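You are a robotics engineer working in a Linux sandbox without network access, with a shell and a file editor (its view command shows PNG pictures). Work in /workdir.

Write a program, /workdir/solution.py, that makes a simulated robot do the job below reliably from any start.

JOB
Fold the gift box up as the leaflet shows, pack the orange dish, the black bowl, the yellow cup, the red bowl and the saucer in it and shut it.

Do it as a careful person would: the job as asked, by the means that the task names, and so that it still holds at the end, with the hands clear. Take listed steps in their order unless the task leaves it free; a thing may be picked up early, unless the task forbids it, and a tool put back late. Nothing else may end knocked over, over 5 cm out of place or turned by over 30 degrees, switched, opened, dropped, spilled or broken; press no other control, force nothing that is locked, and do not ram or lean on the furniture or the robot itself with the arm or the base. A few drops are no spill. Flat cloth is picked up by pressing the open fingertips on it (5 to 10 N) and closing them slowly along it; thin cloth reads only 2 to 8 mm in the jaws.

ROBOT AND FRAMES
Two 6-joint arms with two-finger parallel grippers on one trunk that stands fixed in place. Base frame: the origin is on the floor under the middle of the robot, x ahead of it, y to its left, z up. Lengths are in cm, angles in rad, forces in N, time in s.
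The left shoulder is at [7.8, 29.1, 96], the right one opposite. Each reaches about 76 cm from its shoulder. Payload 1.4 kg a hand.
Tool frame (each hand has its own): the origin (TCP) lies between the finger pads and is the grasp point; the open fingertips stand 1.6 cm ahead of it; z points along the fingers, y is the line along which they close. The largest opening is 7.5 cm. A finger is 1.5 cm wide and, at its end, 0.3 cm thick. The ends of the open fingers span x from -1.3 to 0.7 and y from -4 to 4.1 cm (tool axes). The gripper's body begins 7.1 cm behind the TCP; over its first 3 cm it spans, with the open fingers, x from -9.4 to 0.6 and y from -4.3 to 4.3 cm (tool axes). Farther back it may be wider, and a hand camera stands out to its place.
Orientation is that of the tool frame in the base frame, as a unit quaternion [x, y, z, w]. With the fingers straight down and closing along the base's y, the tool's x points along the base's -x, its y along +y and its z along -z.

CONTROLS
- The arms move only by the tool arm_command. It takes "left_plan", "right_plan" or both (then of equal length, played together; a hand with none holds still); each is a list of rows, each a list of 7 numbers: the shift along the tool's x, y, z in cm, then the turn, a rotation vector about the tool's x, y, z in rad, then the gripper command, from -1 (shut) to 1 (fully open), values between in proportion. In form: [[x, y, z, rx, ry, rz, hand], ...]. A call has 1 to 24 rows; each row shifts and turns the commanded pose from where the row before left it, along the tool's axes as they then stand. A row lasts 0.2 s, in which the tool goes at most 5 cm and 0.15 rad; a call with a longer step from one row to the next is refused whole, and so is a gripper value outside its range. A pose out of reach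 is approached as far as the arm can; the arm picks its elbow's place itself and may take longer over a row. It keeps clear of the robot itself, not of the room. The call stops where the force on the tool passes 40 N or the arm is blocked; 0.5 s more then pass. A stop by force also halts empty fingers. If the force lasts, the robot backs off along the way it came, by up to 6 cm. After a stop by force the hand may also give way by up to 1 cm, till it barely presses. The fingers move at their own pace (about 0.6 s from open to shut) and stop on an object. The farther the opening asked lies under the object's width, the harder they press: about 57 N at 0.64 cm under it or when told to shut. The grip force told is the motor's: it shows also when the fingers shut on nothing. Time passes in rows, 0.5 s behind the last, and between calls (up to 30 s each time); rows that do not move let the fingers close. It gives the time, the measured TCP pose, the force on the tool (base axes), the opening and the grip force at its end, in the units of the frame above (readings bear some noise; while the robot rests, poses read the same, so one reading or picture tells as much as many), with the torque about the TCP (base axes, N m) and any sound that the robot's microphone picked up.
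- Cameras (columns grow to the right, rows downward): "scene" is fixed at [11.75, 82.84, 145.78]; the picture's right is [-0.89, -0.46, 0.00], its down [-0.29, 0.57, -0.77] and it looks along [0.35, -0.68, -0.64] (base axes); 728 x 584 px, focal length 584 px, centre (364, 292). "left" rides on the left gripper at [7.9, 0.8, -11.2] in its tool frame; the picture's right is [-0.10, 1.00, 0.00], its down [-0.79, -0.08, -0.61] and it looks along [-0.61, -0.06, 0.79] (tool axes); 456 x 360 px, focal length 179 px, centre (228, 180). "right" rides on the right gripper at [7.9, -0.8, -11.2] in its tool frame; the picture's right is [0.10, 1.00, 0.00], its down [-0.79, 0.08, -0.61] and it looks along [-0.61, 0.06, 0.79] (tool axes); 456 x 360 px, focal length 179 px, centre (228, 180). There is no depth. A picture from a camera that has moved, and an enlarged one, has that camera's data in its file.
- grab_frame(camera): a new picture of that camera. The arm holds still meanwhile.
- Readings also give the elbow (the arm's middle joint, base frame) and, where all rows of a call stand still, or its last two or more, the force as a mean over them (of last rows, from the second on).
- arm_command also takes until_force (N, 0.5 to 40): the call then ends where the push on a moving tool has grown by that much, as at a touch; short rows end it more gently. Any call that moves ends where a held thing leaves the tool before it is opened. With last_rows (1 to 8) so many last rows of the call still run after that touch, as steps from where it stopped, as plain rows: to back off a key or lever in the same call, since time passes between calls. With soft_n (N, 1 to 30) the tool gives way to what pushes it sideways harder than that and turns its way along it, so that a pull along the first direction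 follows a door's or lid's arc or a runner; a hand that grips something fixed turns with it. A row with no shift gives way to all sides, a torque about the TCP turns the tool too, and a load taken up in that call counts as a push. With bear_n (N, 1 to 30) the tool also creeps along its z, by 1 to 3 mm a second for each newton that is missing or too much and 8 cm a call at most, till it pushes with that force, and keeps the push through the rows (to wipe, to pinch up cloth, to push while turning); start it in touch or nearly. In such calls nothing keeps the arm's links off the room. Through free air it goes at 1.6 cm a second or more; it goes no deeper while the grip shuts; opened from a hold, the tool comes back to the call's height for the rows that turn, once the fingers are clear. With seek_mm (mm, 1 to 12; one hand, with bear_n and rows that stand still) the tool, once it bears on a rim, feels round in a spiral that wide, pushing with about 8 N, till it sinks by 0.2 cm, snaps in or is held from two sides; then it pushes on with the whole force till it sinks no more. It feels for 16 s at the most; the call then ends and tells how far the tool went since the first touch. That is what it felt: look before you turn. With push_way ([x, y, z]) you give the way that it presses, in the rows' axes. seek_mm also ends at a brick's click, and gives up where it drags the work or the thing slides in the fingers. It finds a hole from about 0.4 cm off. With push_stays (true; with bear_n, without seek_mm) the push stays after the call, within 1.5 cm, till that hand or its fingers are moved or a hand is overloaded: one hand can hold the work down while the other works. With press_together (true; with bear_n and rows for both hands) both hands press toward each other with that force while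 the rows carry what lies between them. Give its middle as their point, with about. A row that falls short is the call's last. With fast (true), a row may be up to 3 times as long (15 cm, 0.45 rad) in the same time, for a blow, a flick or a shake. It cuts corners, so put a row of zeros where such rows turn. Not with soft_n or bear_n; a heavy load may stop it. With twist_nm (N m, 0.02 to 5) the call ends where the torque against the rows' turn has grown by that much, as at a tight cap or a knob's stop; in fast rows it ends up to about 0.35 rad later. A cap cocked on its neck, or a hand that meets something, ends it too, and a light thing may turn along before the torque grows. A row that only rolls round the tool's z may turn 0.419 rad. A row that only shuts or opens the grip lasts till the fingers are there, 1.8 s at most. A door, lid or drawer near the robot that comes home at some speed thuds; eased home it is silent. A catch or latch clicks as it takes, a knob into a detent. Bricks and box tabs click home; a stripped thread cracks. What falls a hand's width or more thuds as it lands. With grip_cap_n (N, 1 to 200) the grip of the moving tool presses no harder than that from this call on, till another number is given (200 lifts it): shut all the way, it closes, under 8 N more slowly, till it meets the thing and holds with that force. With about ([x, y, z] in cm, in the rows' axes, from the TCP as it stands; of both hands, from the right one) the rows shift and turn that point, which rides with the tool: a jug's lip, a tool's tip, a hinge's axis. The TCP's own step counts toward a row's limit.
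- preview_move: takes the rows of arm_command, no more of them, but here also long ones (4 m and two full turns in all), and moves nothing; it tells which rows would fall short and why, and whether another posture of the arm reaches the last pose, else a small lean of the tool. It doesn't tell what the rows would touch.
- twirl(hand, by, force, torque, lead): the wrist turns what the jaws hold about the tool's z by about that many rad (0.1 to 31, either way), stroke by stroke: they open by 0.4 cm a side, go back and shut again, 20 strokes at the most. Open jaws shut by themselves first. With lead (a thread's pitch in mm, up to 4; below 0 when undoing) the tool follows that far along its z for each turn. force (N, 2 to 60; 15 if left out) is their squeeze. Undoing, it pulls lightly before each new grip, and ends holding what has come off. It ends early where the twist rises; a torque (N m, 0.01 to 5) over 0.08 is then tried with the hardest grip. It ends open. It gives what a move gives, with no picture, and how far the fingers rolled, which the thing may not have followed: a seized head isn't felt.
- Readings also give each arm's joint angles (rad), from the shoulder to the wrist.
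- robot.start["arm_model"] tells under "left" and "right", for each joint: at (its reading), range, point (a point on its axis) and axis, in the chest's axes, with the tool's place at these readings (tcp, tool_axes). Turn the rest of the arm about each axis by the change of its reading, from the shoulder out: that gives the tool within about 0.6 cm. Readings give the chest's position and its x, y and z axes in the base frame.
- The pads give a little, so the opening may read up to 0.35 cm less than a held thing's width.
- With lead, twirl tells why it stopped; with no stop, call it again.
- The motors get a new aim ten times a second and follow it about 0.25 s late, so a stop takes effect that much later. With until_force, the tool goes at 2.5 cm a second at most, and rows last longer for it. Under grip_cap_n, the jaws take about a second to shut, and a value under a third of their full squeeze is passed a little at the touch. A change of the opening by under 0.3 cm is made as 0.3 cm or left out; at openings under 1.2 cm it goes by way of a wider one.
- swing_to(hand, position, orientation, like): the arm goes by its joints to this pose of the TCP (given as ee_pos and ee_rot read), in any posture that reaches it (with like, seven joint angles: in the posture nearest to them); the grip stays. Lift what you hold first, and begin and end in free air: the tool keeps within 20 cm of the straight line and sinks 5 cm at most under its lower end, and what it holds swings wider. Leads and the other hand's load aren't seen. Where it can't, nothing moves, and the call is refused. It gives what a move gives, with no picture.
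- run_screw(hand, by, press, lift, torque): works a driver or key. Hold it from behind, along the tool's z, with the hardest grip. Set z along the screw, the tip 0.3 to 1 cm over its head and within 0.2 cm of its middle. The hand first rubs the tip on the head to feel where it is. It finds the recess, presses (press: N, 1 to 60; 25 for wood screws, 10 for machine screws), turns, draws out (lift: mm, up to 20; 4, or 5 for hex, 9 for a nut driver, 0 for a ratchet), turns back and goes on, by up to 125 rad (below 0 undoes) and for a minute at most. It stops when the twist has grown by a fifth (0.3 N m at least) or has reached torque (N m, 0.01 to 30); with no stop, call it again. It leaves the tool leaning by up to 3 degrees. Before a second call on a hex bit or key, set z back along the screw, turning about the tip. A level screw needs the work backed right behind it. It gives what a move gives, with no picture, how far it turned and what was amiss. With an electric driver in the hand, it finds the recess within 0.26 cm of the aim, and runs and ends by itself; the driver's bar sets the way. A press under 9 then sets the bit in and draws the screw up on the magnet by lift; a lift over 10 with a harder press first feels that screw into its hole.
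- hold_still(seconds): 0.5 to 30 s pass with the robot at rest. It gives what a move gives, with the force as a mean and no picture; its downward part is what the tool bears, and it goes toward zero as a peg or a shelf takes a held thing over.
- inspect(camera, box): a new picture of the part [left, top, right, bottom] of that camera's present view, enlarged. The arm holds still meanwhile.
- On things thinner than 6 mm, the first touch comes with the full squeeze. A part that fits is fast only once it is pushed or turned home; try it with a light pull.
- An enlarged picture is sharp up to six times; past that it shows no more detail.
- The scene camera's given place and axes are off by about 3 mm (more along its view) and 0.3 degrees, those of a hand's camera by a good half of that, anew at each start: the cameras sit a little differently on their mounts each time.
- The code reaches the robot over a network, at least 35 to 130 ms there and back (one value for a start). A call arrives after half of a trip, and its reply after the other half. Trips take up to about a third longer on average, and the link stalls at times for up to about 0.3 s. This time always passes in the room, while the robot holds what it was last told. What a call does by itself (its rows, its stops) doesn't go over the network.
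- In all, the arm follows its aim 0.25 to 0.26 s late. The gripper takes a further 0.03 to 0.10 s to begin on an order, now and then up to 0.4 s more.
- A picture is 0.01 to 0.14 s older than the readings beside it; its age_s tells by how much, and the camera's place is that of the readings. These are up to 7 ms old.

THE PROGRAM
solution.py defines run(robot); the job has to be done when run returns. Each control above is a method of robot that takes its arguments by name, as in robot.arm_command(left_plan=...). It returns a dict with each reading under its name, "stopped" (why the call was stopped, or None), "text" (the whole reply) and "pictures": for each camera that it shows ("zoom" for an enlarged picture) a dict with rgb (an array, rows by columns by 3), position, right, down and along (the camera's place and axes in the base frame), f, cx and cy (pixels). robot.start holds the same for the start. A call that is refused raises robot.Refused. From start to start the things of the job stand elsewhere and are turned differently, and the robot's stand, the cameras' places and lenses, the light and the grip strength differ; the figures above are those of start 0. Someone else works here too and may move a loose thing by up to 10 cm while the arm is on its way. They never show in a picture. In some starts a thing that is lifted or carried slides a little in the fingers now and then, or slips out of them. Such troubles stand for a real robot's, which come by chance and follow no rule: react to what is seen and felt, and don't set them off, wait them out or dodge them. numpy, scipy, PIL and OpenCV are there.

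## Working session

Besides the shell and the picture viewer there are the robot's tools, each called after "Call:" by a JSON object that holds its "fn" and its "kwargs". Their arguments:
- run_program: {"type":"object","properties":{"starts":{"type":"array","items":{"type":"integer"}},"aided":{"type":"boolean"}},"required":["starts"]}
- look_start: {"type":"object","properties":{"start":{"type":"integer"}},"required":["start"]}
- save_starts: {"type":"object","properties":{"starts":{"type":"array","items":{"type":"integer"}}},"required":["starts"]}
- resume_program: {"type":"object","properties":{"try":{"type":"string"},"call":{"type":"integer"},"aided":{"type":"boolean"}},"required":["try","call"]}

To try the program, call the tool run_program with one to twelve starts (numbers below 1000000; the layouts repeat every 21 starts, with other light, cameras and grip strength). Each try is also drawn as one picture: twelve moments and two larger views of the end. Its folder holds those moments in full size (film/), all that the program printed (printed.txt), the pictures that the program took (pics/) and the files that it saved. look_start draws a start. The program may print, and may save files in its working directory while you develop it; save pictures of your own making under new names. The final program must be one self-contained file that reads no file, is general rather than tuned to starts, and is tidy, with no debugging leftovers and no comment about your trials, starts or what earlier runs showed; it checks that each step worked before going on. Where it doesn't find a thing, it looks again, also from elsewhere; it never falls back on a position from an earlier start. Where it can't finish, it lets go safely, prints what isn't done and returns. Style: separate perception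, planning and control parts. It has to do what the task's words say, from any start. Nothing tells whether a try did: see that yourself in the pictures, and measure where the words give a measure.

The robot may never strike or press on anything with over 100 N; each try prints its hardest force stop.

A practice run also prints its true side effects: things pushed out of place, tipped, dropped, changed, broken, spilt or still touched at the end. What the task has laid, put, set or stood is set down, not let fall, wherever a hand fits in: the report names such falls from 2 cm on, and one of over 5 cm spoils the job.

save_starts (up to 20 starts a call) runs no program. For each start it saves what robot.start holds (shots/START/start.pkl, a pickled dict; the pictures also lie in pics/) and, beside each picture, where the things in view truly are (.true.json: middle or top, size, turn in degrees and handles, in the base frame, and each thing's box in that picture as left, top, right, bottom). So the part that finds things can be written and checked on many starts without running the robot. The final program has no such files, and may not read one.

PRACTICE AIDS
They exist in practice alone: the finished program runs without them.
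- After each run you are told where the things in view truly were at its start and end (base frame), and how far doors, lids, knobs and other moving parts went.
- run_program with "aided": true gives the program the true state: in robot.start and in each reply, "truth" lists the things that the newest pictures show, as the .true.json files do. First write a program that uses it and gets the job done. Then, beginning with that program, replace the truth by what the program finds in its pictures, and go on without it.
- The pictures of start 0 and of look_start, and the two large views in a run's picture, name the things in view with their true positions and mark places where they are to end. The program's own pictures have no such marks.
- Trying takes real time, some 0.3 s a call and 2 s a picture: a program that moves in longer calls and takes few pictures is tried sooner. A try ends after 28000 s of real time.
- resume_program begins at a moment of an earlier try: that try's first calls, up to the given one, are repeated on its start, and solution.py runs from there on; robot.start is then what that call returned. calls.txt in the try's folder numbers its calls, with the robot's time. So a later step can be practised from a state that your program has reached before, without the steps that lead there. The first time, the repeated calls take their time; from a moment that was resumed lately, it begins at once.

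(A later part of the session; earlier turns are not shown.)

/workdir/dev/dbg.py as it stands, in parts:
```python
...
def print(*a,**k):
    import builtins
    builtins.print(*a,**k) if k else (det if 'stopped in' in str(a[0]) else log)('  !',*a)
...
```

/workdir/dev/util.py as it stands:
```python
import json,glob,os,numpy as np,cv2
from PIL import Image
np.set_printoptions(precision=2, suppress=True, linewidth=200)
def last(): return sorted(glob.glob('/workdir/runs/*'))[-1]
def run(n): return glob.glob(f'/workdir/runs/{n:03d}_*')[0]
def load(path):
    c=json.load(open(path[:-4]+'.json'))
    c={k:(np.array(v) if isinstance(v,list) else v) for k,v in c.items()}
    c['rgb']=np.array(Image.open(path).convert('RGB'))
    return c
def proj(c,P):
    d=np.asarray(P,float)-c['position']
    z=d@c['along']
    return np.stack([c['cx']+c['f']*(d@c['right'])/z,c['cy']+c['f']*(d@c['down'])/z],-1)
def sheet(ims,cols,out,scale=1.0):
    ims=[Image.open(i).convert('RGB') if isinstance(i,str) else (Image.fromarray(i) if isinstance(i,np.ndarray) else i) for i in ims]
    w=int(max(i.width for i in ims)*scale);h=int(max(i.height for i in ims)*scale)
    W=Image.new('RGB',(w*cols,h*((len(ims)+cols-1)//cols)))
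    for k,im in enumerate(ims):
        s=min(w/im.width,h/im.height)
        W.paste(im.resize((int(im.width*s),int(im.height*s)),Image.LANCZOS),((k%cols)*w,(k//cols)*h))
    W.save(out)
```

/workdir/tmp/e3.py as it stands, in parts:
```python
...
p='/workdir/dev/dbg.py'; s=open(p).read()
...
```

```bash
cd /workdir && cat src/e_control.py; ls runs/092_start117/film; sed -n '/^class Task/,/^class Fold/p' src/d_plan.py
```

```text
# ======================================================================================
# Control
# ======================================================================================

class Arm:
    """One arm: turns goals into rows, allowing for its calibration, friction and softness."""

    def __init__(self, hand, belief, reply):
        self.hand, self.belief = hand, belief
        self.q = None
        self.read(reply)
        self.aim = self.q.copy()            # joint angles last commanded
        self.aim_pose = self.read_pose
        self.heading = np.zeros(6)          # the way each joint last went
        self.grip = self.opening
        self.goal = Goal(self.point(), self.pose()[1])

    def read(self, reply):
        q = np.array(reply[self.hand + "_joint angles"])[[0, 1, 3, 4, 5, 6]]
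        if self.q is not None:
            self.belief.arm_moved(self.hand, q - self.q)
        self.q = q
        self.read_pose = (np.array(reply[self.hand + "_ee_pos"]),
                          Rotation.from_quat(reply[self.hand + "_ee_rot"]).as_matrix())
        self.opening = reply[self.hand + "_opening"]
        self.squeeze = reply[self.hand + "_grasp_force"]
        self.wrench = np.array([*reply[self.hand + "_wrist_force"], *reply[self.hand + "_moment"]])

    @property
    def strain(self):
        """Each joint's lag behind its command: its torque over its stiffness."""
        return self.aim - self.q

    def twist_per_state(self):
        return self.belief.arm_twist(self.hand, self.q, self.strain)

    def pose(self):
        """The true TCP and orientation, as far as they are known."""
        twist = self.twist_per_state() @ self.belief.mean
        return self.read_pose[0] + twist[:3], turn(twist[3:]) @ self.read_pose[1]

    def point(self, at=TIP):
        tcp, rot = self.pose()
        return tcp + rot @ at

    def load(self, at=TIP):
        """The force that the tool exerts at a point, from the joints' lag."""
        tcp, rot = self.read_pose
        per_newton = jacobian(self.hand, self.q, tcp + rot @ at)[:3].T / 100 / JOINT_STIFFNESS[:, None]
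        lag = self.strain - JOINT_SLACK * self.heading
        return np.linalg.lstsq(per_newton / JOINT_SLACK[:, None], lag / JOINT_SLACK, rcond=None)[0]

    def lag_for(self, q, goal):
        tcp, rot = forward(self.hand, q)
        lag = give(self.hand, q, tcp + rot @ goal.at, goal.force, goal.moment)
        return lag / max(1.0, overreach(self.hand, q, lag))

    def posture(self):
        """The joint angles of a faultless arm that had its tool where this one truly is."""
        q = inverse(self.hand, *self.pose())
        return q if joint_margin(q) > -0.2 else self.q

    def joints_for(self, goal, guess):
        """The readings at which the tool is truly at a goal, and the lag that exerts its load."""
        q = guess
        for _ in range(3):
            lag = self.lag_for(q, goal)
            twist = self.belief.arm_twist(self.hand, q, lag) @ self.belief.mean
            q = nearest_posture(self.hand, goal.tcp - twist[:3], turn(-twist[3:]) @ goal.rot)
            if joint_margin(q) < -0.1:
                raise Setback(f"the {self.hand} hand can't reach {np.round(goal.point)}")
        return q, self.lag_for(q, goal)

    def waypoints(self, goals, step, turn_step):
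        """Goals a row apart, from where the tool is; a load sets in gently, as the tool may not be in touch yet."""
        last = self.goal.but(point=self.point(self.goal.at), rot=self.pose()[1])
        for goal in goals:
            count = None
            while count != 1:
                distance = np.linalg.norm(goal.point - last.tcp - last.rot @ goal.at)
                force_step = min(6.0, 1.2 + 0.5 * np.linalg.norm(last.force))
                count = math.ceil(max(1, distance / step, np.linalg.norm(rotvec_of(last.rot.T @ goal.rot)) / turn_step,
                                      np.linalg.norm(goal.force - last.force) / force_step) - 1e-6)
                last = last.toward(goal, 1 / count)
                yield last

    def aims(self, goals, step, turn_step):
        """Joint commands with finger openings, one a row."""
        q, lag, aims = self.q, self.lag_for(self.q, self.goal), []
        for goal in self.waypoints(goals, step, turn_step):
            q_next, lag_next = self.joints_for(goal, q)
            self.heading = np.where(np.abs(q_next - q) > 0.0015, np.sign(q_next - q),
                                    np.where(np.abs(lag_next - lag) > 0.003, np.sign(lag_next - lag), self.heading))
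            q, lag = q_next, lag_next
            if goal.opening is not None:
                self.grip = goal.opening
            aims.append((q + lag + JOINT_SLACK * self.heading, self.grip))
        self.goal = goals[-1]
        return aims

    def rows(self, aims):
        rows = []
        for aim, grip in aims:
            self.aim = np.clip(aim, JOINT_LOW, JOINT_HIGH)
            (tcp, rot), (tcp_next, rot_next) = self.aim_pose, forward(self.hand, self.aim)
            spin = rotvec_of(rot.T @ rot_next)
            count = math.ceil(max(1, np.linalg.norm(tcp_next - tcp) / 4.9, np.linalg.norm(spin) / 0.148))
            for i in range(count):
                shift = (rot @ turn(spin * i / count)).T @ (tcp_next - tcp) / count
                rows.append([*shift.tolist(), *(spin / count).tolist(),
                             float(np.clip(2 * grip / FULL_OPENING - 1, -1, 1))])
            self.aim_pose = tcp_next, rot_next
        return rows

    def note_free(self):
        """After a move through free air, only friction keeps the joints from their command."""
        self.aim = self.q + JOINT_SLACK * self.heading
        self.aim_pose = forward(self.hand, self.aim)

    def infer_command(self):
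        """The robot has not taken the rows as given; the motors' torque tells where its command is."""
        self.aim = self.q - give(self.hand, self.q, self.read_pose[0], self.wrench[:3], 100 * self.wrench[3:])
        self.aim_pose = forward(self.hand, self.aim)
        self.goal = Goal(self.point(), self.pose()[1], force=self.load())

    def forget_command(self):
        """At a stop of either arm, the robot sets its commanded poses to the measured ones."""
        self.aim, self.aim_pose = self.q.copy(), self.read_pose
        self.heading = np.zeros(6)
        self.goal = Goal(self.point(), self.pose()[1])


class Rig:
    """Both arms and the cameras."""

    def __init__(self, robot):
        self.robot = robot
        self.belief = Belief()
        self.arms = {hand: Arm(hand, self.belief, robot.start) for hand in HANDS}
        self.scene_picture = robot.start["pictures"]["scene"]
        self.clicks = 0

    @property
    def box(self):
        return self.belief.box

    def call(self, name, **arguments):
        try:
            reply = getattr(self.robot, name)(**arguments)
        except self.robot.Refused as refusal:
            for arm in self.arms.values():
                arm.infer_command()
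            raise Setback(f"a call was refused: {refusal}") from refusal
        if "left_joint angles" in reply:
            for arm in self.arms.values():
                arm.read(reply)
        self.clicks += reply["text"].partition("heard:")[2].partition("\n")[0].count("click")
        if self.clicks >= 2 and not self.belief.locked:
            self.belief.lock()
        return reply

    def play(self, plans, **options):
        """Sends rows, which have to be played to their end."""
        length = max(len(rows) for rows in plans.values())
        for rows in plans.values():
            rows += [[0.0] * 6 + rows[-1][6:]] * (length - len(rows))
        for first in range(0, length, 24):
            reply = self.call("arm_command", **options,
                              **{hand + "_plan": rows[first:first + 24] for hand, rows in plans.items()})
            if reply["stopped"]:
                for arm in self.arms.values():
                    arm.forget_command()
                raise Setback(reply["stopped"])
            if "out of reach" in reply["text"]:
                for hand in plans:
                    self.arms[hand].infer_command()
                raise Setback("a move fell short")

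    def move(self, goals, speed=10.0, free=False, dwell=0, **options):
        """Takes hands through lists of goals at about that many cm a second."""
        plans = {}
        for hand, path in goals.items():
            arm = self.arms[hand]
            aims = arm.aims(path, speed * 0.2, min(0.13, speed * 0.025))
            plans[hand] = arm.rows(aims + aims[-1:] * dwell)
        self.play(plans, **options)
        if free:
            for hand in goals:
                self.arms[hand].note_free()

    def settle(self, hand, goal, tolerance=0.25, speed=10.0):
        """Moves through free air and corrects until the tool is at the goal."""
        arm = self.arms[hand]
        for _ in range(3):
            self.move({hand: [goal]}, speed, free=True)
            if (np.linalg.norm(arm.point(goal.at) - goal.point) < tolerance
                    and np.linalg.norm(rotvec_of(arm.pose()[1].T @ goal.rot)) < tolerance / 10):
                break

    def view(self, camera, picture=None):
        """A picture with its camera corrected and the robot's own parts masked."""
        if picture is None:
            picture = self.call("grab_frame", camera=camera)["pictures"][camera]
        if camera == "scene":
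            matrix = np.zeros((6, len(self.belief.mean)))
            matrix[:, Belief.SCENE] = np.eye(6)
            view = View(picture, np.array(picture["position"], float), matrix)
        else:
            view = View(picture, self.arms[camera].read_pose[0], self.arms[camera].twist_per_state())
        view.correct(self.belief.mean)
        for hand, arm in self.arms.items():
            tcp, rot = arm.pose()
            hulls = [hull @ rot.T + tcp for hull in hand_hulls(arm.opening)]
            if hand == camera:
                hulls = hulls[:-2]
            else:
                hulls += link_hulls(hand, arm.q)
            for hull in hulls:
                view.hide(hull, 0.15 if hand == camera else 0.5)
        return view

    def scene_close_up(self, centre, radius):
        """An enlarged view from the scene camera."""
        whole = self.view("scene", self.scene_picture)
        pixel, depth = whole.project(centre)
        height, width = whole.hidden.shape
        half = min(radius * whole.f / depth / height * 2, 1.0) * vec(width, height) / 2
        pixel = np.clip(pixel, half, vec(width, height) - half)
        window = [int(v) for v in (*(pixel - half), *(pixel + half))]
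        return self.view("scene", self.call("inspect", camera="scene", box=window)["pictures"]["zoom"])

00_0s.png
01_70s.png
02_116s.png
03_172s.png
04_251s.png
05_362s.png
06_449s.png
07_622s.png
08_856s.png
09_1061s.png
10_1239s.png
11_1400s.png
class Task:
    """Something for one hand to do, in one of several styles.

    goals() gives the hand's main poses and shapes() the box's at each of them, touched the panels
    that the fingers may meet, and support() the points that need the table under them.  The planner
    sets way, and holder if the other hand has to hold the box.
    """

    name, touched, hands = "box", [], tuple(HANDS)
    chain = ()          # creases that turn together
    RESULTS = ()        # rows of their likely angles and spread afterwards, in degrees
    holding = way = holder = taken = None
    tries = 14
    brush = 0.0         # how far the hand may push the card aside
    shifts = ()         # other places that the box takes meanwhile, in its own frame

    def __str__(self):
        return f"{type(self).__name__.lower()} the {self.name}"

    def shapes(self, box):
        return [box]

    def support(self, box, style):
        return [box.point((0, 0, 0))]

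    def ready(self, goal, distance):
        """Where the hand waits before its first goal."""
        return unloaded(goal).but(distance * UP)

    def kind_of(self, style):
        """What styles have in common that would fail alike."""
        return str(style)

    def blindness(self, goal, points):
        """What it costs if points block the view that the hand's camera needs at a goal."""
        return 0.0

    def guesses(self, box, spread=0):
        """The shapes that the task may leave, with their creases' spreads; given a spread, also the first one."""
        if not self.chain or (box.locked and self.chain == FRONT):
            return []
        rows = [*self.RESULTS] + [(*(box.angles[name] / DEG for name in self.chain), spread)] * (spread > 0)
        return [(box.copy(**dict(zip(self.chain, vec(*row) * DEG))), dict.fromkeys(self.chain, row[-1] * DEG))
                for row in rows]


class Hold(Task):
    """Presses the box onto the table with shut fingers."""

    opening, hover = 0.0, 1.0

    def __init__(self, spots, press):
        self.spots, self.press = spots, press

    def ready(self, goal, distance):
        return unloaded(goal).but(distance * UP, opening=self.opening)

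    def styles(self, box):
        leans = [vec(0, 0, 0)] + [rz(a) @ vec(22 * DEG, 0, 0) for a in np.arange(8) * 45 * DEG]
        lying = card_points(box.placed(0, 0, 0))
        lying = cKDTree(lying[lying[:, 2] < TABLE + 0.4, :2])
        spots = [spot for spot in self.spots if lying.query(spot)[0] < 0.9]
        return itertools.product(spots, leans, np.arange(6) * 60 * DEG)

    def awkwardness(self, style):
        return 0.5 * np.linalg.norm(style[1])

    def support(self, box, style):
        return [box.point((*style[0], 0))]

    def goals(self, box, style):
        spot, lean, spin = style
        rot = box.rot @ turn(lean) @ axes(-UP, rz(spin)[:, 0])
        return [Goal(box.point((*spot, CARD)), rot, TIP, 0.0, -self.press * UP)]


class Steady(Hold):
    """Keeps the box from sliding and tipping, with the front wall between the jaws."""

    touched = ["front wall", "wall top", "inner wall", "near front ear", "far front ear"]
    opening, hover = 2.6, 0.0

    def __init__(self, press=8.0):
        super().__init__([(x, -8.33) for x in (-4, 0, 4)], press)

    def styles(self, box):
        return itertools.product(self.spots, [vec(0, lean, 0) for lean in LEANS], (0, math.pi))

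    def goals(self, box, style):
        spot, lean, spin = style
        rot = box.rot @ turn(lean) @ axes(-UP, rz(spin)[:, 0])
        return [Goal(box.point((*spot, 3.4)), rot, TIP, 0.0, -self.press * UP)]


class Drag(Hold):
    """Slides and turns the blank along a path of places: one hand presses on its front part, the other on the lid."""

    holding = Hold([(0, 18), (-4, 27), (4, 27)], 9.0)
    path, tries = None, 50

    def __init__(self):
        super().__init__([(0, -12), (-4, -4), (4, -4), (0, 2)], 9.0)


class Slide(Steady):
    """Does the same for the box, holding it by the finished front wall."""

    path, tries = None, 50

    def __init__(self):
        super().__init__(3.0)


class Fold(Task):
```

```bash
cd /workdir && python3 - <<'E'
import sys,glob
sys.path.insert(0,'dev')
from util import *
from PIL import Image
import numpy as np
for s in (116,118):
    ps=sorted(glob.glob(f'runs/092_start{s}/pics/*.png'))
    g=[l.split() for l in open(f'runs/092_start{s}/calls.txt') if 'grab_frame' in l or 'inspect' in l]
    ps=sorted(ps,key=lambda p:int(p.split('/')[-1].split('_')[0]))[-len(g):]
    print(s,' '.join(f"{a[0]}:{p.split('/')[-1][:-4]}" for a,p in zip(g,ps) if int(a[0])>(500 if s==116 else 440)))
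E
```

```text
116 503:558_right 506:561_left 515:570_left 517:572_left 525:580_left 527:582_left 533:589_left 534:590_zoom 536:592_left 538:594_left 540:596_left 549:605_left 551:607_right 556:612_left 565:622_left 566:623_zoom 569:626_left 571:628_right 578:635_left 585:643_left 586:644_zoom 589:647_right 592:650_right 594:652_right 599:657_right 606:664_right 609:667_right 613:671_right 615:673_right 626:685_right 628:687_right 632:691_right 634:693_right 639:698_right 645:704_right 647:706_right 650:709_right 652:711_right 657:716_right 663:722_right 666:726_left 670:730_left 672:732_left 678:738_left 683:743_left 685:745_left 688:748_left 690:750_left 694:754_left 695:755_zoom 698:758_right 699:759_scene 703:763_left 705:765_left 707:767_left 714:774_left 715:775_zoom 719:779_right 720:780_scene 724:784_left 726:786_left 728:788_left 731:791_left 732:792_zoom 735:795_left 738:798_left 740:800_left 747:807_left 748:808_zoom 751:811_right 752:812_scene 754:814_right 755:815_scene 758:818_left 759:819_scene 762:822_right 763:823_scene 766:826_left 767:827_scene 770:830_right 771:831_scene 774:834_left 775:835_scene 778:838_right 779:839_scene 782:842_left 783:843_scene 785:845_right 788:848_right 789:849_scene 791:851_right 792:852_scene 795:855_left 796:856_scene 799:859_right 800:860_scene 803:863_left 804:864_scene 807:867_right 808:868_scene 811:871_left 812:872_scene 814:874_left 817:877_right 818:878_scene 820:880_right 821:881_scene 824:884_left 825:885_scene 828:888_right 829:889_scene 832:892_left 833:893_scene 836:896_right 837:897_scene 840:900_left 841:901_scene 844:904_right 845:905_scene 847:907_left 848:908_zoom 850:910_right 851:911_scene 853:913_right 854:914_scene 857:917_left 858:918_scene 861:921_right 862:922_scene 865:925_left 866:926_scene 869:929_right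 870:930_scene 873:933_left 874:934_scene 877:937_right 878:938_scene 881:941_left 882:942_scene 884:944_right 885:945_zoom 888:948_right 890:950_right 892:952_right 895:955_left 897:957_left 899:959_left 902:962_right 903:963_scene 905:965_right 906:966_scene 909:969_left 910:970_scene 913:973_right 914:974_scene 917:977_left 918:978_scene 921:981_right 922:982_scene 925:985_left 926:986_scene 929:989_right 930:990_scene 933:993_left 934:994_scene 936:996_right 937:997_zoom 940:1000_right 942:1002_right 944:1004_right 948:1008_left 950:1010_left 952:1012_left 955:1015_right 956:1016_scene 958:1018_right 959:1019_scene 962:1022_left 963:1023_scene 966:1026_right 967:1027_scene 970:1030_left 971:1031_scene 974:1034_right 975:1035_scene 978:1038_left 979:1039_scene 982:1042_right 983:1043_scene 986:1046_left 987:1047_scene
118 442:494_right 451:503_right 453:505_right 459:512_right 462:515_left 471:524_left 473:526_left 479:532_left 481:535_left 488:542_left 490:544_right 494:548_left 503:557_left 505:560_right 509:564_left 516:571_left 519:574_right 523:578_right 525:580_right 531:586_right 538:594_right 540:596_right 544:600_right 546:602_right 553:609_right 559:615_right 563:619_right 567:623_right 569:625_right 573:629_right 574:631_zoom 577:634_right 578:635_scene 581:638_right 585:642_right 587:644_right 588:645_zoom 590:647_right 594:651_right 596:653_right 600:657_right 601:658_zoom 604:661_right 605:662_scene 608:665_right 611:668_right 613:670_right 620:677_right 621:678_zoom 624:681_right 625:682_scene 628:685_right 632:689_right 634:691_right 641:698_right 642:699_zoom 645:702_right 646:703_scene 648:705_right 650:707_right 651:708_scene 653:710_right 655:712_right 656:713_scene 658:715_right 659:716_zoom 661:718_right 663:720_right 665:722_right 668:725_left 670:727_left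 672:729_left 675:732_right 676:733_scene 678:735_right 679:736_zoom 681:738_right 682:739_scene 684:741_right 685:742_zoom 687:744_right 688:745_scene
```

```bash
cd /workdir && python3 - <<'E'
import sys,glob
sys.path.insert(0,'dev')
from util import *
from PIL import Image
a=['726_left','730_left','732_left','738_left','743_left','745_left','748_left','750_left','763_left','765_left','767_left','784_left','786_left','788_left','795_left','798_left','800_left']
b=['609_right','615_right','619_right','623_right','625_right','638_right','642_right','644_right','647_right','651_right','653_right','665_right','668_right','670_right','685_right','689_right','691_right']
sheet([f'runs/092_start116/pics/{n}.png' for n in a[5:]],4,'tmp/s.png',0.85)
sheet([f'runs/092_start118/pics/{n}.png' for n in b[2:14]],4,'tmp/s2.png',0.85)
E
sed -n '/^class Dish/,$p' src/b_models.py; sed -n 1,75p src/b_models.py
```

```text
class Dish:
    """A round dish.  Its colour is log(R / G), log(B / G) and the log of its brightness over the table's."""

    def __init__(self, name, diameter, height, foot, colour, spread):
        self.name, self.radius, self.height = name, diameter / 2, height
        self.colour, self.spread = vec(*colour), vec(*spread)
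        self.flare = math.atan2((diameter - foot) / 2, height)
        circle = arm_plane(np.arange(20) * math.pi / 10)[0]
        self.points = np.vstack([circle * self.radius + height * UP, circle * foot / 2,
                                 circle * (0.3 * diameter + 0.2 * foot) + height / 2 * UP])


DISHES = {dish.name: dish for dish in (
    Dish("orange dish", 5.0, 1.9, 3.2, (0.57, -0.5, -0.2), (0.14, 0.14, 0.35)),
    Dish("black bowl", 4.4, 2.0, 2.4, (0.08, -0.08, -0.95), (0.07, 0.07, 0.4)),
    Dish("yellow cup", 4.0, 2.2, 3.5, (0.29, -0.87, -0.35), (0.1, 0.25, 0.45)),
    Dish("red bowl", 4.8, 2.0, 2.8, (0.84, -0.18, -0.45), (0.2, 0.09, 0.35)),
    Dish("saucer", 5.4, 1.6, 4.0, (0.08, -0.14, 0.46), (0.05, 0.05, 0.22)))}


class Leaflet:
    """A board that leans back on a stand."""

    WIDTH, HEIGHT, LEAN, DEPTH = 42.6, 30.0, 30 * DEG, 17.0

    def __init__(self, x, y, yaw):
        self.foot, self.rot = vec(x, y, TABLE), rz(yaw) @ ry(self.LEAN)
        sides = (-self.WIDTH / 2, self.WIDTH / 2)
        self.hull = self.foot + np.vstack([corners((0,), sides, (0, self.HEIGHT)) @ self.rot.T,
                                           corners((self.DEPTH,), sides, (0,)) @ rz(yaw).T])

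    def distance(self, points):
        local = (points - self.foot) @ self.rot
        nearest = np.clip(local, (0, -self.WIDTH / 2, 0), (self.DEPTH, self.WIDTH / 2, self.HEIGHT))
        return np.linalg.norm(local - nearest, axis=-1)

# ======================================================================================
# Models: the arm and the hand
# ======================================================================================

JOINT_LOW = vec(-2.583, -1.536, 0.39, -1.536, 0.035, -2.059)
JOINT_HIGH = vec(3.019, 2.059, 3.054, 1.536, 3.107, 2.059)
JOINT_STIFFNESS = vec(80, 80, 80, 10, 10, 10)               # N m / rad
JOINT_SLACK = vec(4.0, 17.0, 6.0, 11.0, 8.5, 5.0) / 1000    # lag that friction causes
UPPER_ARM = 26.4
FOREARM = math.hypot(24.5, 6.0)
FOREARM_KINK = math.atan2(6.0, 24.5)
WRIST_LINK = 7.4
WRIST_TO_TCP = vec(4.4, 0, 16.63)
FULL_OPENING = 7.5
TIP = vec(0.15, 0, 1.6)                                     # between the fingertips, tool frame
CAMERA_PLACE = vec(7.9, 0, -11.2)
CLEAR_SIGHT = vec(-0.38, 0, 0.92)                           # from the camera, past the fingertips


def arm_base(hand):
    return vec(6, 30 * HANDS[hand], 96)


def arm_plane(heading):
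    """The outward and the sideways direction of an arm."""
    cos, sin = np.cos(heading), np.sin(heading)
    return np.stack([cos, sin, 0 * cos], -1), np.stack([-sin, cos, 0 * cos], -1)


def arm_chain(hand, q):
    """TCP, tool orientation, and the shoulder, elbow and two wrist points, of one or many postures."""
    s = HANDS[hand]
    out, side = arm_plane(-s * q[..., 0])

    def ahead(pitch):
        return np.cos(pitch)[..., None] * out - np.sin(pitch)[..., None] * UP

    forearm = q[..., 1] + q[..., 2] - SQUARE
    hand_pitch = forearm + q[..., 3]
    shoulder = arm_base(hand) + 2 * out
    elbow = shoulder + UPPER_ARM * ahead(q[..., 1] - SQUARE)
    pitch = elbow + FOREARM * ahead(forearm - FOREARM_KINK)
    wrist = pitch + WRIST_LINK * ahead(hand_pitch)
    yaw, roll = s * (q[..., 4:5] - SQUARE), -s * q[..., 5:6]
    z = np.cos(yaw) * ahead(hand_pitch) + np.sin(yaw) * side
    y = (np.cos(roll) * (np.cos(yaw) * side - np.sin(yaw) * ahead(hand_pitch))
         + np.sin(roll) * ahead(hand_pitch - SQUARE))
    rot = np.stack([np.cross(y, z), y, z], -1)
    return wrist + rot @ WRIST_TO_TCP, rot, (shoulder, elbow, pitch, wrist)


def forward(hand, q):
    return arm_chain(hand, q)[:2]


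def inverse(hand, tcp, rot):
    """Joint angles for one or many tool poses; NaN beyond the arm's length."""
    s = HANDS[hand]
    d = tcp - rot @ WRIST_TO_TCP - arm_base(hand)
    heading = np.arctan2(d[..., 1], d[..., 0])
    out, side = arm_plane(heading)
    y, z = rot[..., 1], rot[..., 2]
    pitch = wrap(np.arctan2(-z[..., 2], dot(z, out)) - SQUARE) + SQUARE
    yaw = np.arcsin(np.clip(dot(z, side), -1, 1))
    cos, sin = np.cos(pitch), np.sin(pitch)
    roll = np.arctan2(dot(y, out) * sin + y[..., 2] * cos,
                      dot(y, side) * np.cos(yaw) + (y[..., 2] * sin - dot(y, out) * cos) * np.sin(yaw))
    far, up = dot(d, out) - 2 - WRIST_LINK * cos, d[..., 2] + WRIST_LINK * sin
    c = (far ** 2 + up ** 2 - UPPER_ARM ** 2 - FOREARM ** 2) / (2 * UPPER_ARM * FOREARM)
    bend = np.arccos(np.where(np.abs(c) <= 1, c, np.nan))
    q2 = np.arctan2(far, up) - np.arctan2(FOREARM * np.sin(bend), UPPER_ARM + FOREARM * c)
    q3 = bend + FOREARM_KINK
    return np.stack([-s * heading, q2, q3, pitch - (q2 + q3 - SQUARE), SQUARE + s * yaw, -s * roll], -1)
```

View /workdir/tmp/s.png

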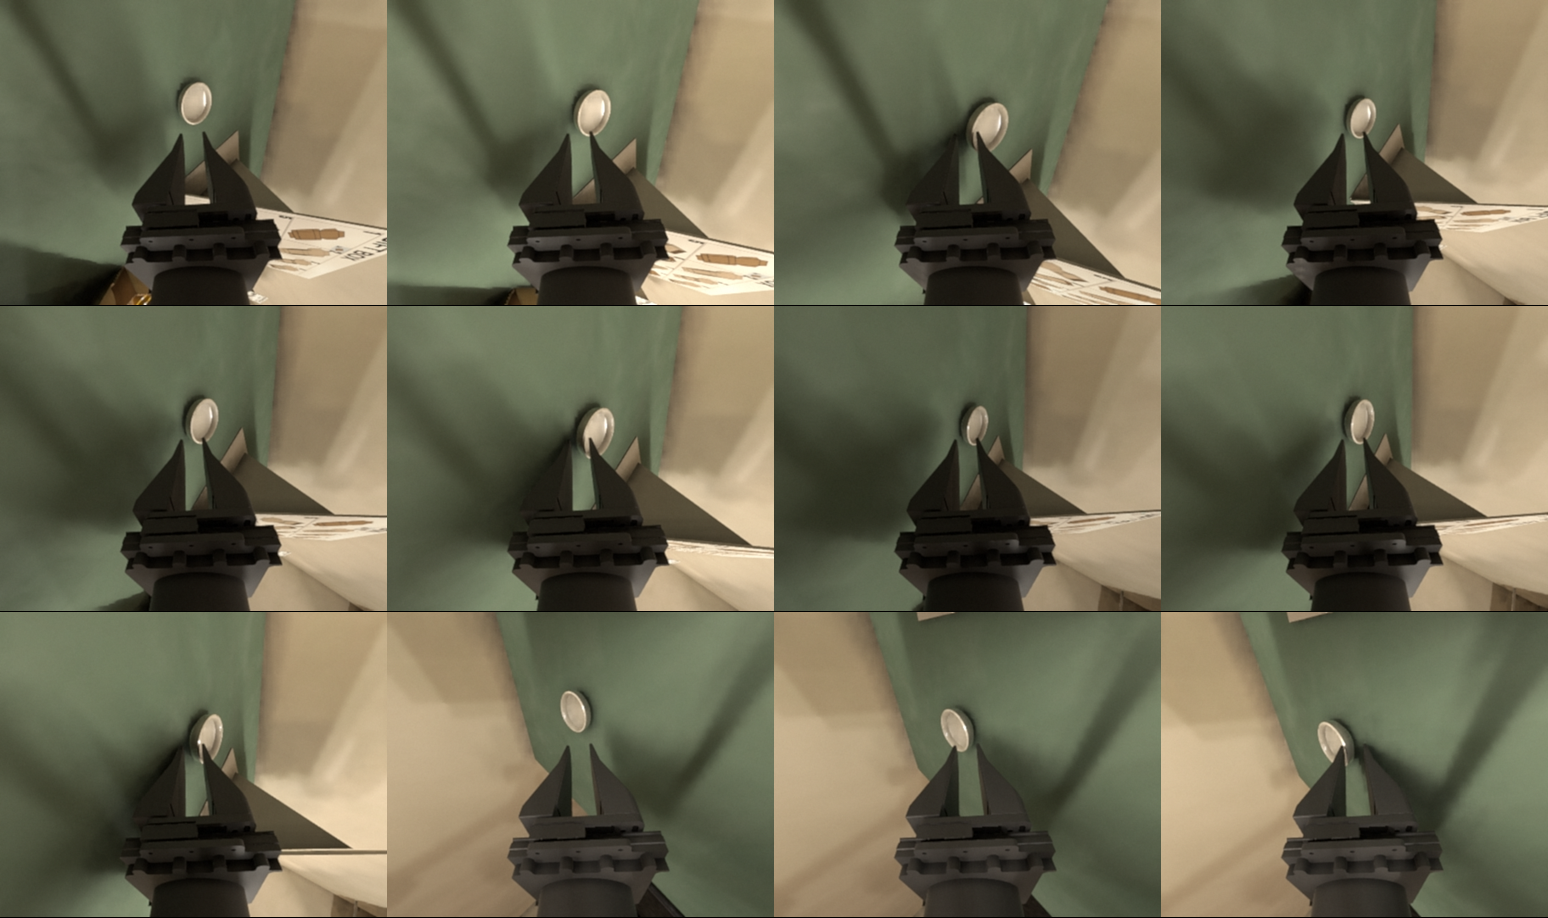

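View /workdir/tmp/s2.png

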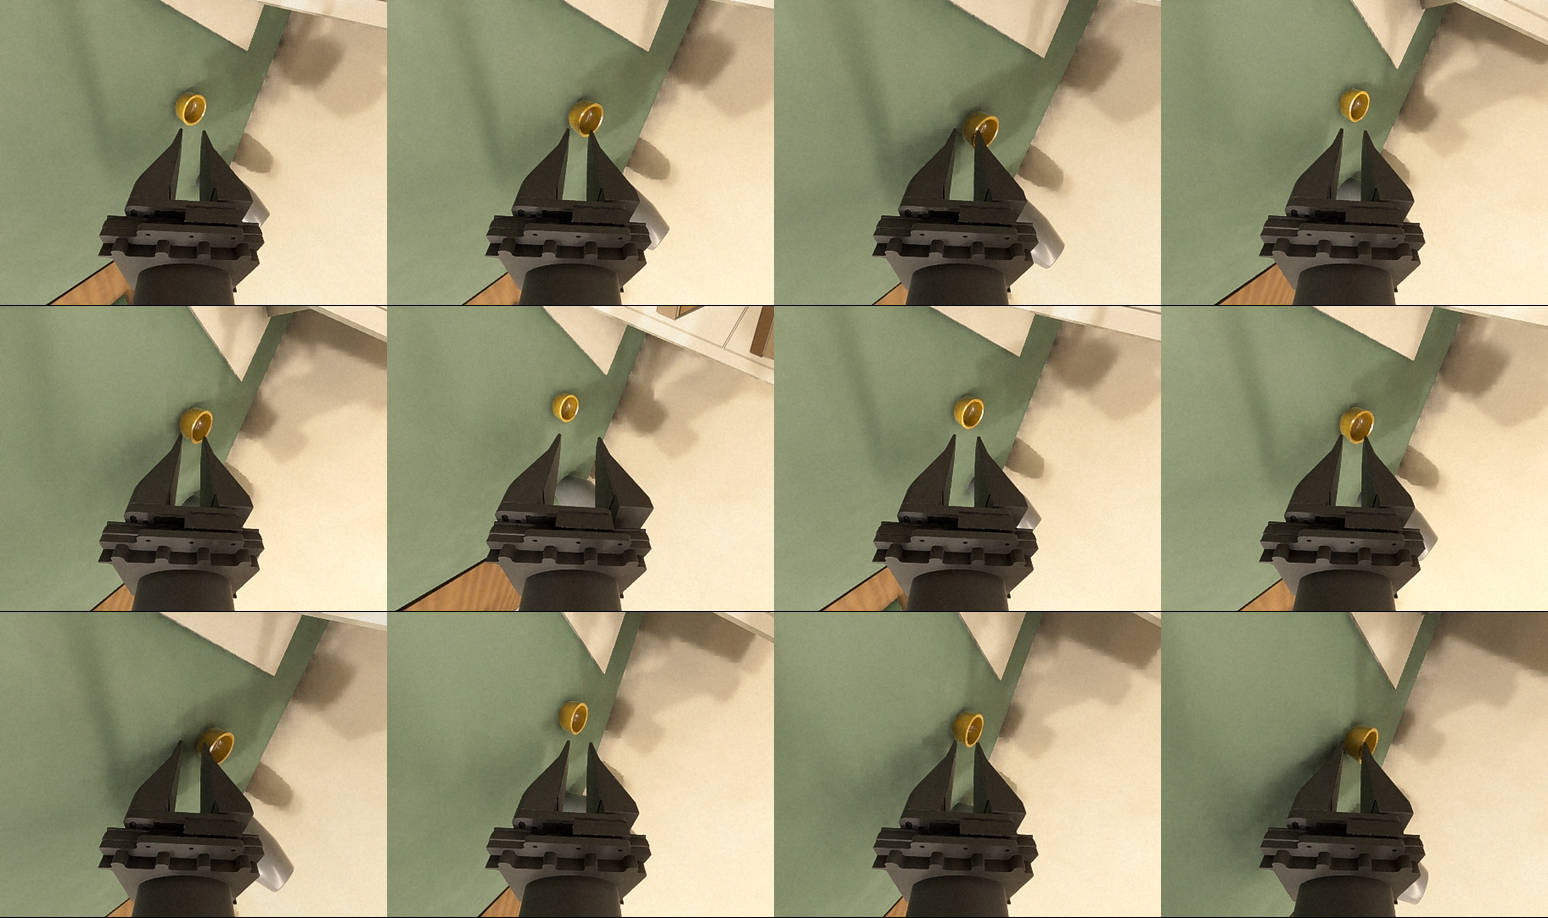

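```bash
cd /workdir && sed -n 76,150p src/b_models.py; sed -n 11,42p src/d_plan.py; grep -n "TABLE_FRICTION =\|^TABLE\|^LEANS" src/*.py; cat dev/mk.sh; cat src/c_see2.py | sed -n '/^class Room/,$p'
```

```text
def nearest_posture(hand, tcp, rot):
    """Joint angles for a tool pose; where elbow or wrist are at their end, the hand leans back about its fingertips."""
    exact, tip = inverse(hand, tcp, rot), tcp + rot @ TIP
    for lean in np.arange(0, 0.35, 0.015):
        leaning = turn(-lean * arm_plane(-HANDS[hand] * exact[0])[1]) @ rot
        q = inverse(hand, tip - leaning @ TIP, leaning)
        if q[2] > JOINT_LOW[2] + 0.04 and q[3] < JOINT_HIGH[3] - 0.04:
            return q
    return exact


def joint_margin(q):
    """Distance of the nearest joint from its limit; negative when the pose is out of reach."""
    return np.nan_to_num(np.minimum(q - JOINT_LOW, JOINT_HIGH - q).min(-1), nan=-1.0)


def jacobian(hand, q, point):
    """Velocity of a point riding on the tool (cm) and the tool's spin, per joint (6 x 6)."""
    s = HANDS[hand]
    _, rot, (shoulder, elbow, pitch, wrist) = arm_chain(hand, q)
    side = arm_plane(-s * q[..., 0])[1]
    across = np.cross(wrist - pitch, side) / WRIST_LINK
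    spin = np.stack([0 * side - s * UP, side, side, side, s * across, -s * rot[..., 2]], -2)
    at = np.stack([0 * side + arm_base(hand), shoulder, elbow, pitch, wrist, wrist], -2)
    return np.concatenate([np.cross(spin, point[..., None, :] - at), spin], -1).swapaxes(-1, -2)


def give(hand, q, point, force, moment):
    """How far the soft joints have to be commanded beyond q to exert a load (moment in N cm)."""
    load = np.concatenate([force, moment], -1)
    return dot(jacobian(hand, q, point).swapaxes(-1, -2), load[..., None, :]) / 100 / JOINT_STIFFNESS


def overreach(hand, q, lag):
    """How far a command lies from the tool, as a share of the most that isn't taken for a blocked arm."""
    (tcp, rot), (aim, aim_rot) = forward(hand, q), forward(hand, q + lag)
    turned = np.arccos(np.clip((dot(rot, aim_rot).sum(-1) - 1) / 2, -1, 1))
    return np.maximum(np.linalg.norm(aim - tcp, axis=-1) / 10.5, turned / 0.34)


def corners(xs, ys, zs):
    return np.array([(x, y, z) for x in xs for y in ys for z in zs], float)


def hand_hulls(opening):
    """The hand as convex point sets in its tool frame: two fingers of four parts, body and camera."""
    sections = [(1.6, -0.4, 0.25), (-1.0, -3.0, 1.0), (-3.4, -5.6, 2.1), (-5.0, -9.6, 2.6),
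                (-7.1, -9.6, 2.2)]              # along a finger: z, least x, thickness
    hulls = []
    for side in (-1, 1):
        rings = [corners((x, 0.7), (side * opening / 2, side * (opening / 2 + t)), (z,))
                 for z, x, t in sections]
        hulls += [np.vstack(pair) for pair in zip(rings, rings[1:])]
    hulls.append(corners((-9.4, 0.7), (-4.4, 4.4), (-7.1, -10.1)))
    hulls.append(np.array([(3.0 * math.cos(a) - 4.4, 3.0 * math.sin(a), z)
                           for a in np.arange(8) * math.pi / 4 for z in (-10, -20)]))
    hulls.append(corners((-1.5, 7.0), (-1.5, 1.5), (-12.2, -13.8)))
    hulls.append(corners((6.6, 10.0), (-2.2, 2.2), (-10.3, -13.8)))
    return hulls


def lowest_tip(tcp, rot, opening):
    return tcp[2] + (np.vstack(hand_hulls(opening)[:8:4]) @ rot[2]).min()


def wrist_motor(hand, q, pitch, wrist):
    """The far end of the motor that stands out from the wrist."""
    return wrist + np.cross(wrist - pitch, arm_plane(-HANDS[hand] * q[..., 0])[1])


def link_hulls(hand, q):
    """Upper arm, forearm, wrist and its motor as convex point sets in the base frame."""
    joints = arm_chain(hand, q)[2]
    joints += (wrist_motor(hand, q, *joints[2:]),)
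class Goal:
    """Where a point of the tool is truly to be, and the force it is to exert there."""

    def __init__(self, point, rot, at=TIP, opening=None, force=NO_FORCE, moment=NO_FORCE):
        self.point, self.rot, self.at = np.asarray(point, float), rot, np.asarray(at, float)
        self.opening, self.force, self.moment = opening, np.asarray(force, float), np.asarray(moment, float)

    @property
    def tcp(self):
        return self.point - self.rot @ self.at

    def but(self, shift=NO_FORCE, **changes):
        values = {**vars(self), **changes}
        values["point"] = values["point"] + shift
        return Goal(**values)

    def backed(self, distance):
        return self.but(-distance * self.rot[:, 2])

    def toward(self, other, part):
        """The goal a part of the way to another one."""
        start = self.tcp + self.rot @ other.at
        moment = self.moment + np.cross(self.point - start, self.force)
        return Goal(start + part * (other.point - start),
                    self.rot @ turn(part * rotvec_of(self.rot.T @ other.rot)), other.at, other.opening,
                    self.force + part * (other.force - self.force), moment + part * (other.moment - moment))


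def unloaded(goal):
    return goal.but(force=NO_FORCE, moment=NO_FORCE)


src/a_head.py:18:TABLE = 74.0
src/b_models.py:180:TABLE_FRICTION = 0.4
src/d_plan.py:111:LEANS = np.arange(-40, 41, 10) * DEG
#!/bin/bash
# usage: mk.sh body.py [run call]
cd /workdir
cat src/[a-y]_*.py dev/dbg.py > solution.py
if [ -n "$2" ]; then echo "STATE='$(base64 -w0 runs/$(printf %03d $2)_*$4/s$3.pkl)'" >> solution.py; else echo "STATE=None" >> solution.py; fi
cat $1 >> solution.py
python3 -m py_compile solution.py
class Room:
    """The table's outline, the leaflet that stands on it and the dishes that lie about."""

    STEP, REACH = 0.5, 75.0
    GRID = level_grid(vec(55, 0, TABLE), (50, 85), STEP)

    def __init__(self):
        self.bare, self.seen = np.zeros((2, *self.GRID.shape[:2]))      # counts of pictures
        self.outline = self.leaflet = None
        self.dishes = {}

    def survey(self, views, box):
        """Maps the table and the leaflet."""
        for view in views:
            shown = kinds_on_grid(view, colour_kinds(view), self.GRID)
            self.seen += shown >= 0
            self.bare += shown == KINDS.index("table")
        to_card = cKDTree(card_points(box)[:, :2]).query(self.GRID[..., :2], distance_upper_bound=5)[0]
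        table = cv2.morphologyEx(np.uint8(self.bare > 0.3 * self.seen), cv2.MORPH_OPEN, np.ones((5, 5))) > 0
        labels = cv2.connectedComponents(np.uint8(table | (to_card < 4)))[1]
        table &= labels == labels.flat[to_card.argmin()]
        if table.sum() > 1000:
            self.outline = ConvexHull(self.GRID[table][:, :2]).equations
            self.leaflet = self.find_leaflet(to_card < 1.2)

    def find_leaflet(self, under_card):
        """The leaflet's foot is a line with open table before and beside it, and none to be seen behind it."""
        evidence = np.where(under_card | (self.bare > 0), 1, np.where(self.seen > 0, -1, 0)).astype(np.float32)
        evidence *= self.table_margin(self.GRID) > 0
        offsets = level_grid(vec(0, 0, 0), (26.01, 26.01), self.STEP)
        found = []
        for yaw in np.arange(-40, 41, 2) * DEG:
            behind, beside = np.moveaxis(offsets @ rz(yaw), -1, 0)[:2]
            beside = np.abs(beside) - Leaflet.WIDTH / 2
            template = np.where((behind > 0) & (beside < 0), -1.0, 1.0) * (np.abs(behind) < 4) * (beside < 4)
            scores = cv2.filter2D(evidence, -1, template.astype(np.float32))
            found.append((scores.max(), *self.GRID.reshape(-1, 3)[scores.argmax(), :2], yaw))
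        return Leaflet(*max(found)[1:])

    def sighting(self, view, kinds, dish, around, half):
        """How well (0 to 1) a dish is seen on the level of a point and near it, and the middle of its foot."""
        step, rim = 0.3, 16
        grid = level_grid(around + 0.85 * dish.height * UP, np.add(half, rim * step), step)
        own, margin = kinds_on_grid(view, kinds, grid) == KINDS.index(dish.name), self.table_margin(grid)
        offsets = np.arange(-rim, rim + 1) * step
        beyond = np.hypot(offsets[:, None], offsets) - dish.radius
        disc, ring = (mask / mask.sum() for mask in (beyond < -0.15, np.abs(beyond - 1.3) < 0.5))
        scores = cv2.filter2D(1.0 * own, -1, disc) - 1.3 * cv2.filter2D(1.0 * (own & (margin > 0)), -1, ring)
        away = np.min([np.linalg.norm((grid - arm_base(hand))[..., :2], axis=-1) for hand in HANDS], 0)
        scores -= (margin < 0.5) | (away > self.REACH)
        scores = scores[rim:-rim, rim:-rim].ravel()
        feet = grid[rim:-rim, rim:-rim].reshape(-1, 3) - 0.85 * dish.height * UP
        coloured = np.uint8((kinds == KINDS.index(dish.name)) & (view.hidden == 0))
        pixels = np.argwhere(cv2.medianBlur(coloured, 3))[:, ::-1]
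        pixels = pixels[self.table_margin(view.on_level(pixels, grid[0, 0, 2])) > -0.5]
        sightings = []
        for _ in range(4):
            foot = feet[scores.argmax()]
            centre = centred(view, pixels, dish, foot)
            sightings.append((scores.max() * outlined(view, dish, centre) ** 2, tuple(centre)))
            scores = np.where(np.linalg.norm(feet - foot, axis=1) < 4, -1, scores)
        return max(sightings)

    def sightings(self, views, names):
        """The best sighting of each of some dishes: near its place if that is known, and else all over the table."""
        for view in views:
            view.hide(self.leaflet.hull, 0.3)
        kinds, best = [colour_kinds(view) for view in views], {}
        for name in names:
            area = (self.dishes[name], (13, 13)) if name in self.dishes else (vec(48, 0, TABLE), (36, 68))
            best[name] = max(self.sighting(view, kind, DISHES[name], *area) for view, kind in zip(views, kinds))
        return best

    def note(self, sightings, least):
        self.dishes.update({name: vec(*centre) for name, (score, centre) in sightings.items() if score > least})

    def table_margin(self, points):
        return -(points[..., :2] @ self.outline[:, :2].T + self.outline[:, 2]).max(-1)

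    def leaflet_distance(self, points):
        return self.leaflet.distance(points) if self.leaflet else np.full(points.shape[:-1], math.inf)

    def dish_distance(self, name, points):
        dish, local = DISHES[name], points - self.dishes[name]
        return np.hypot(np.maximum(np.linalg.norm(local[..., :2], axis=-1) - dish.radius, 0),
                        np.maximum(local[..., 2] - dish.height, 0))
```

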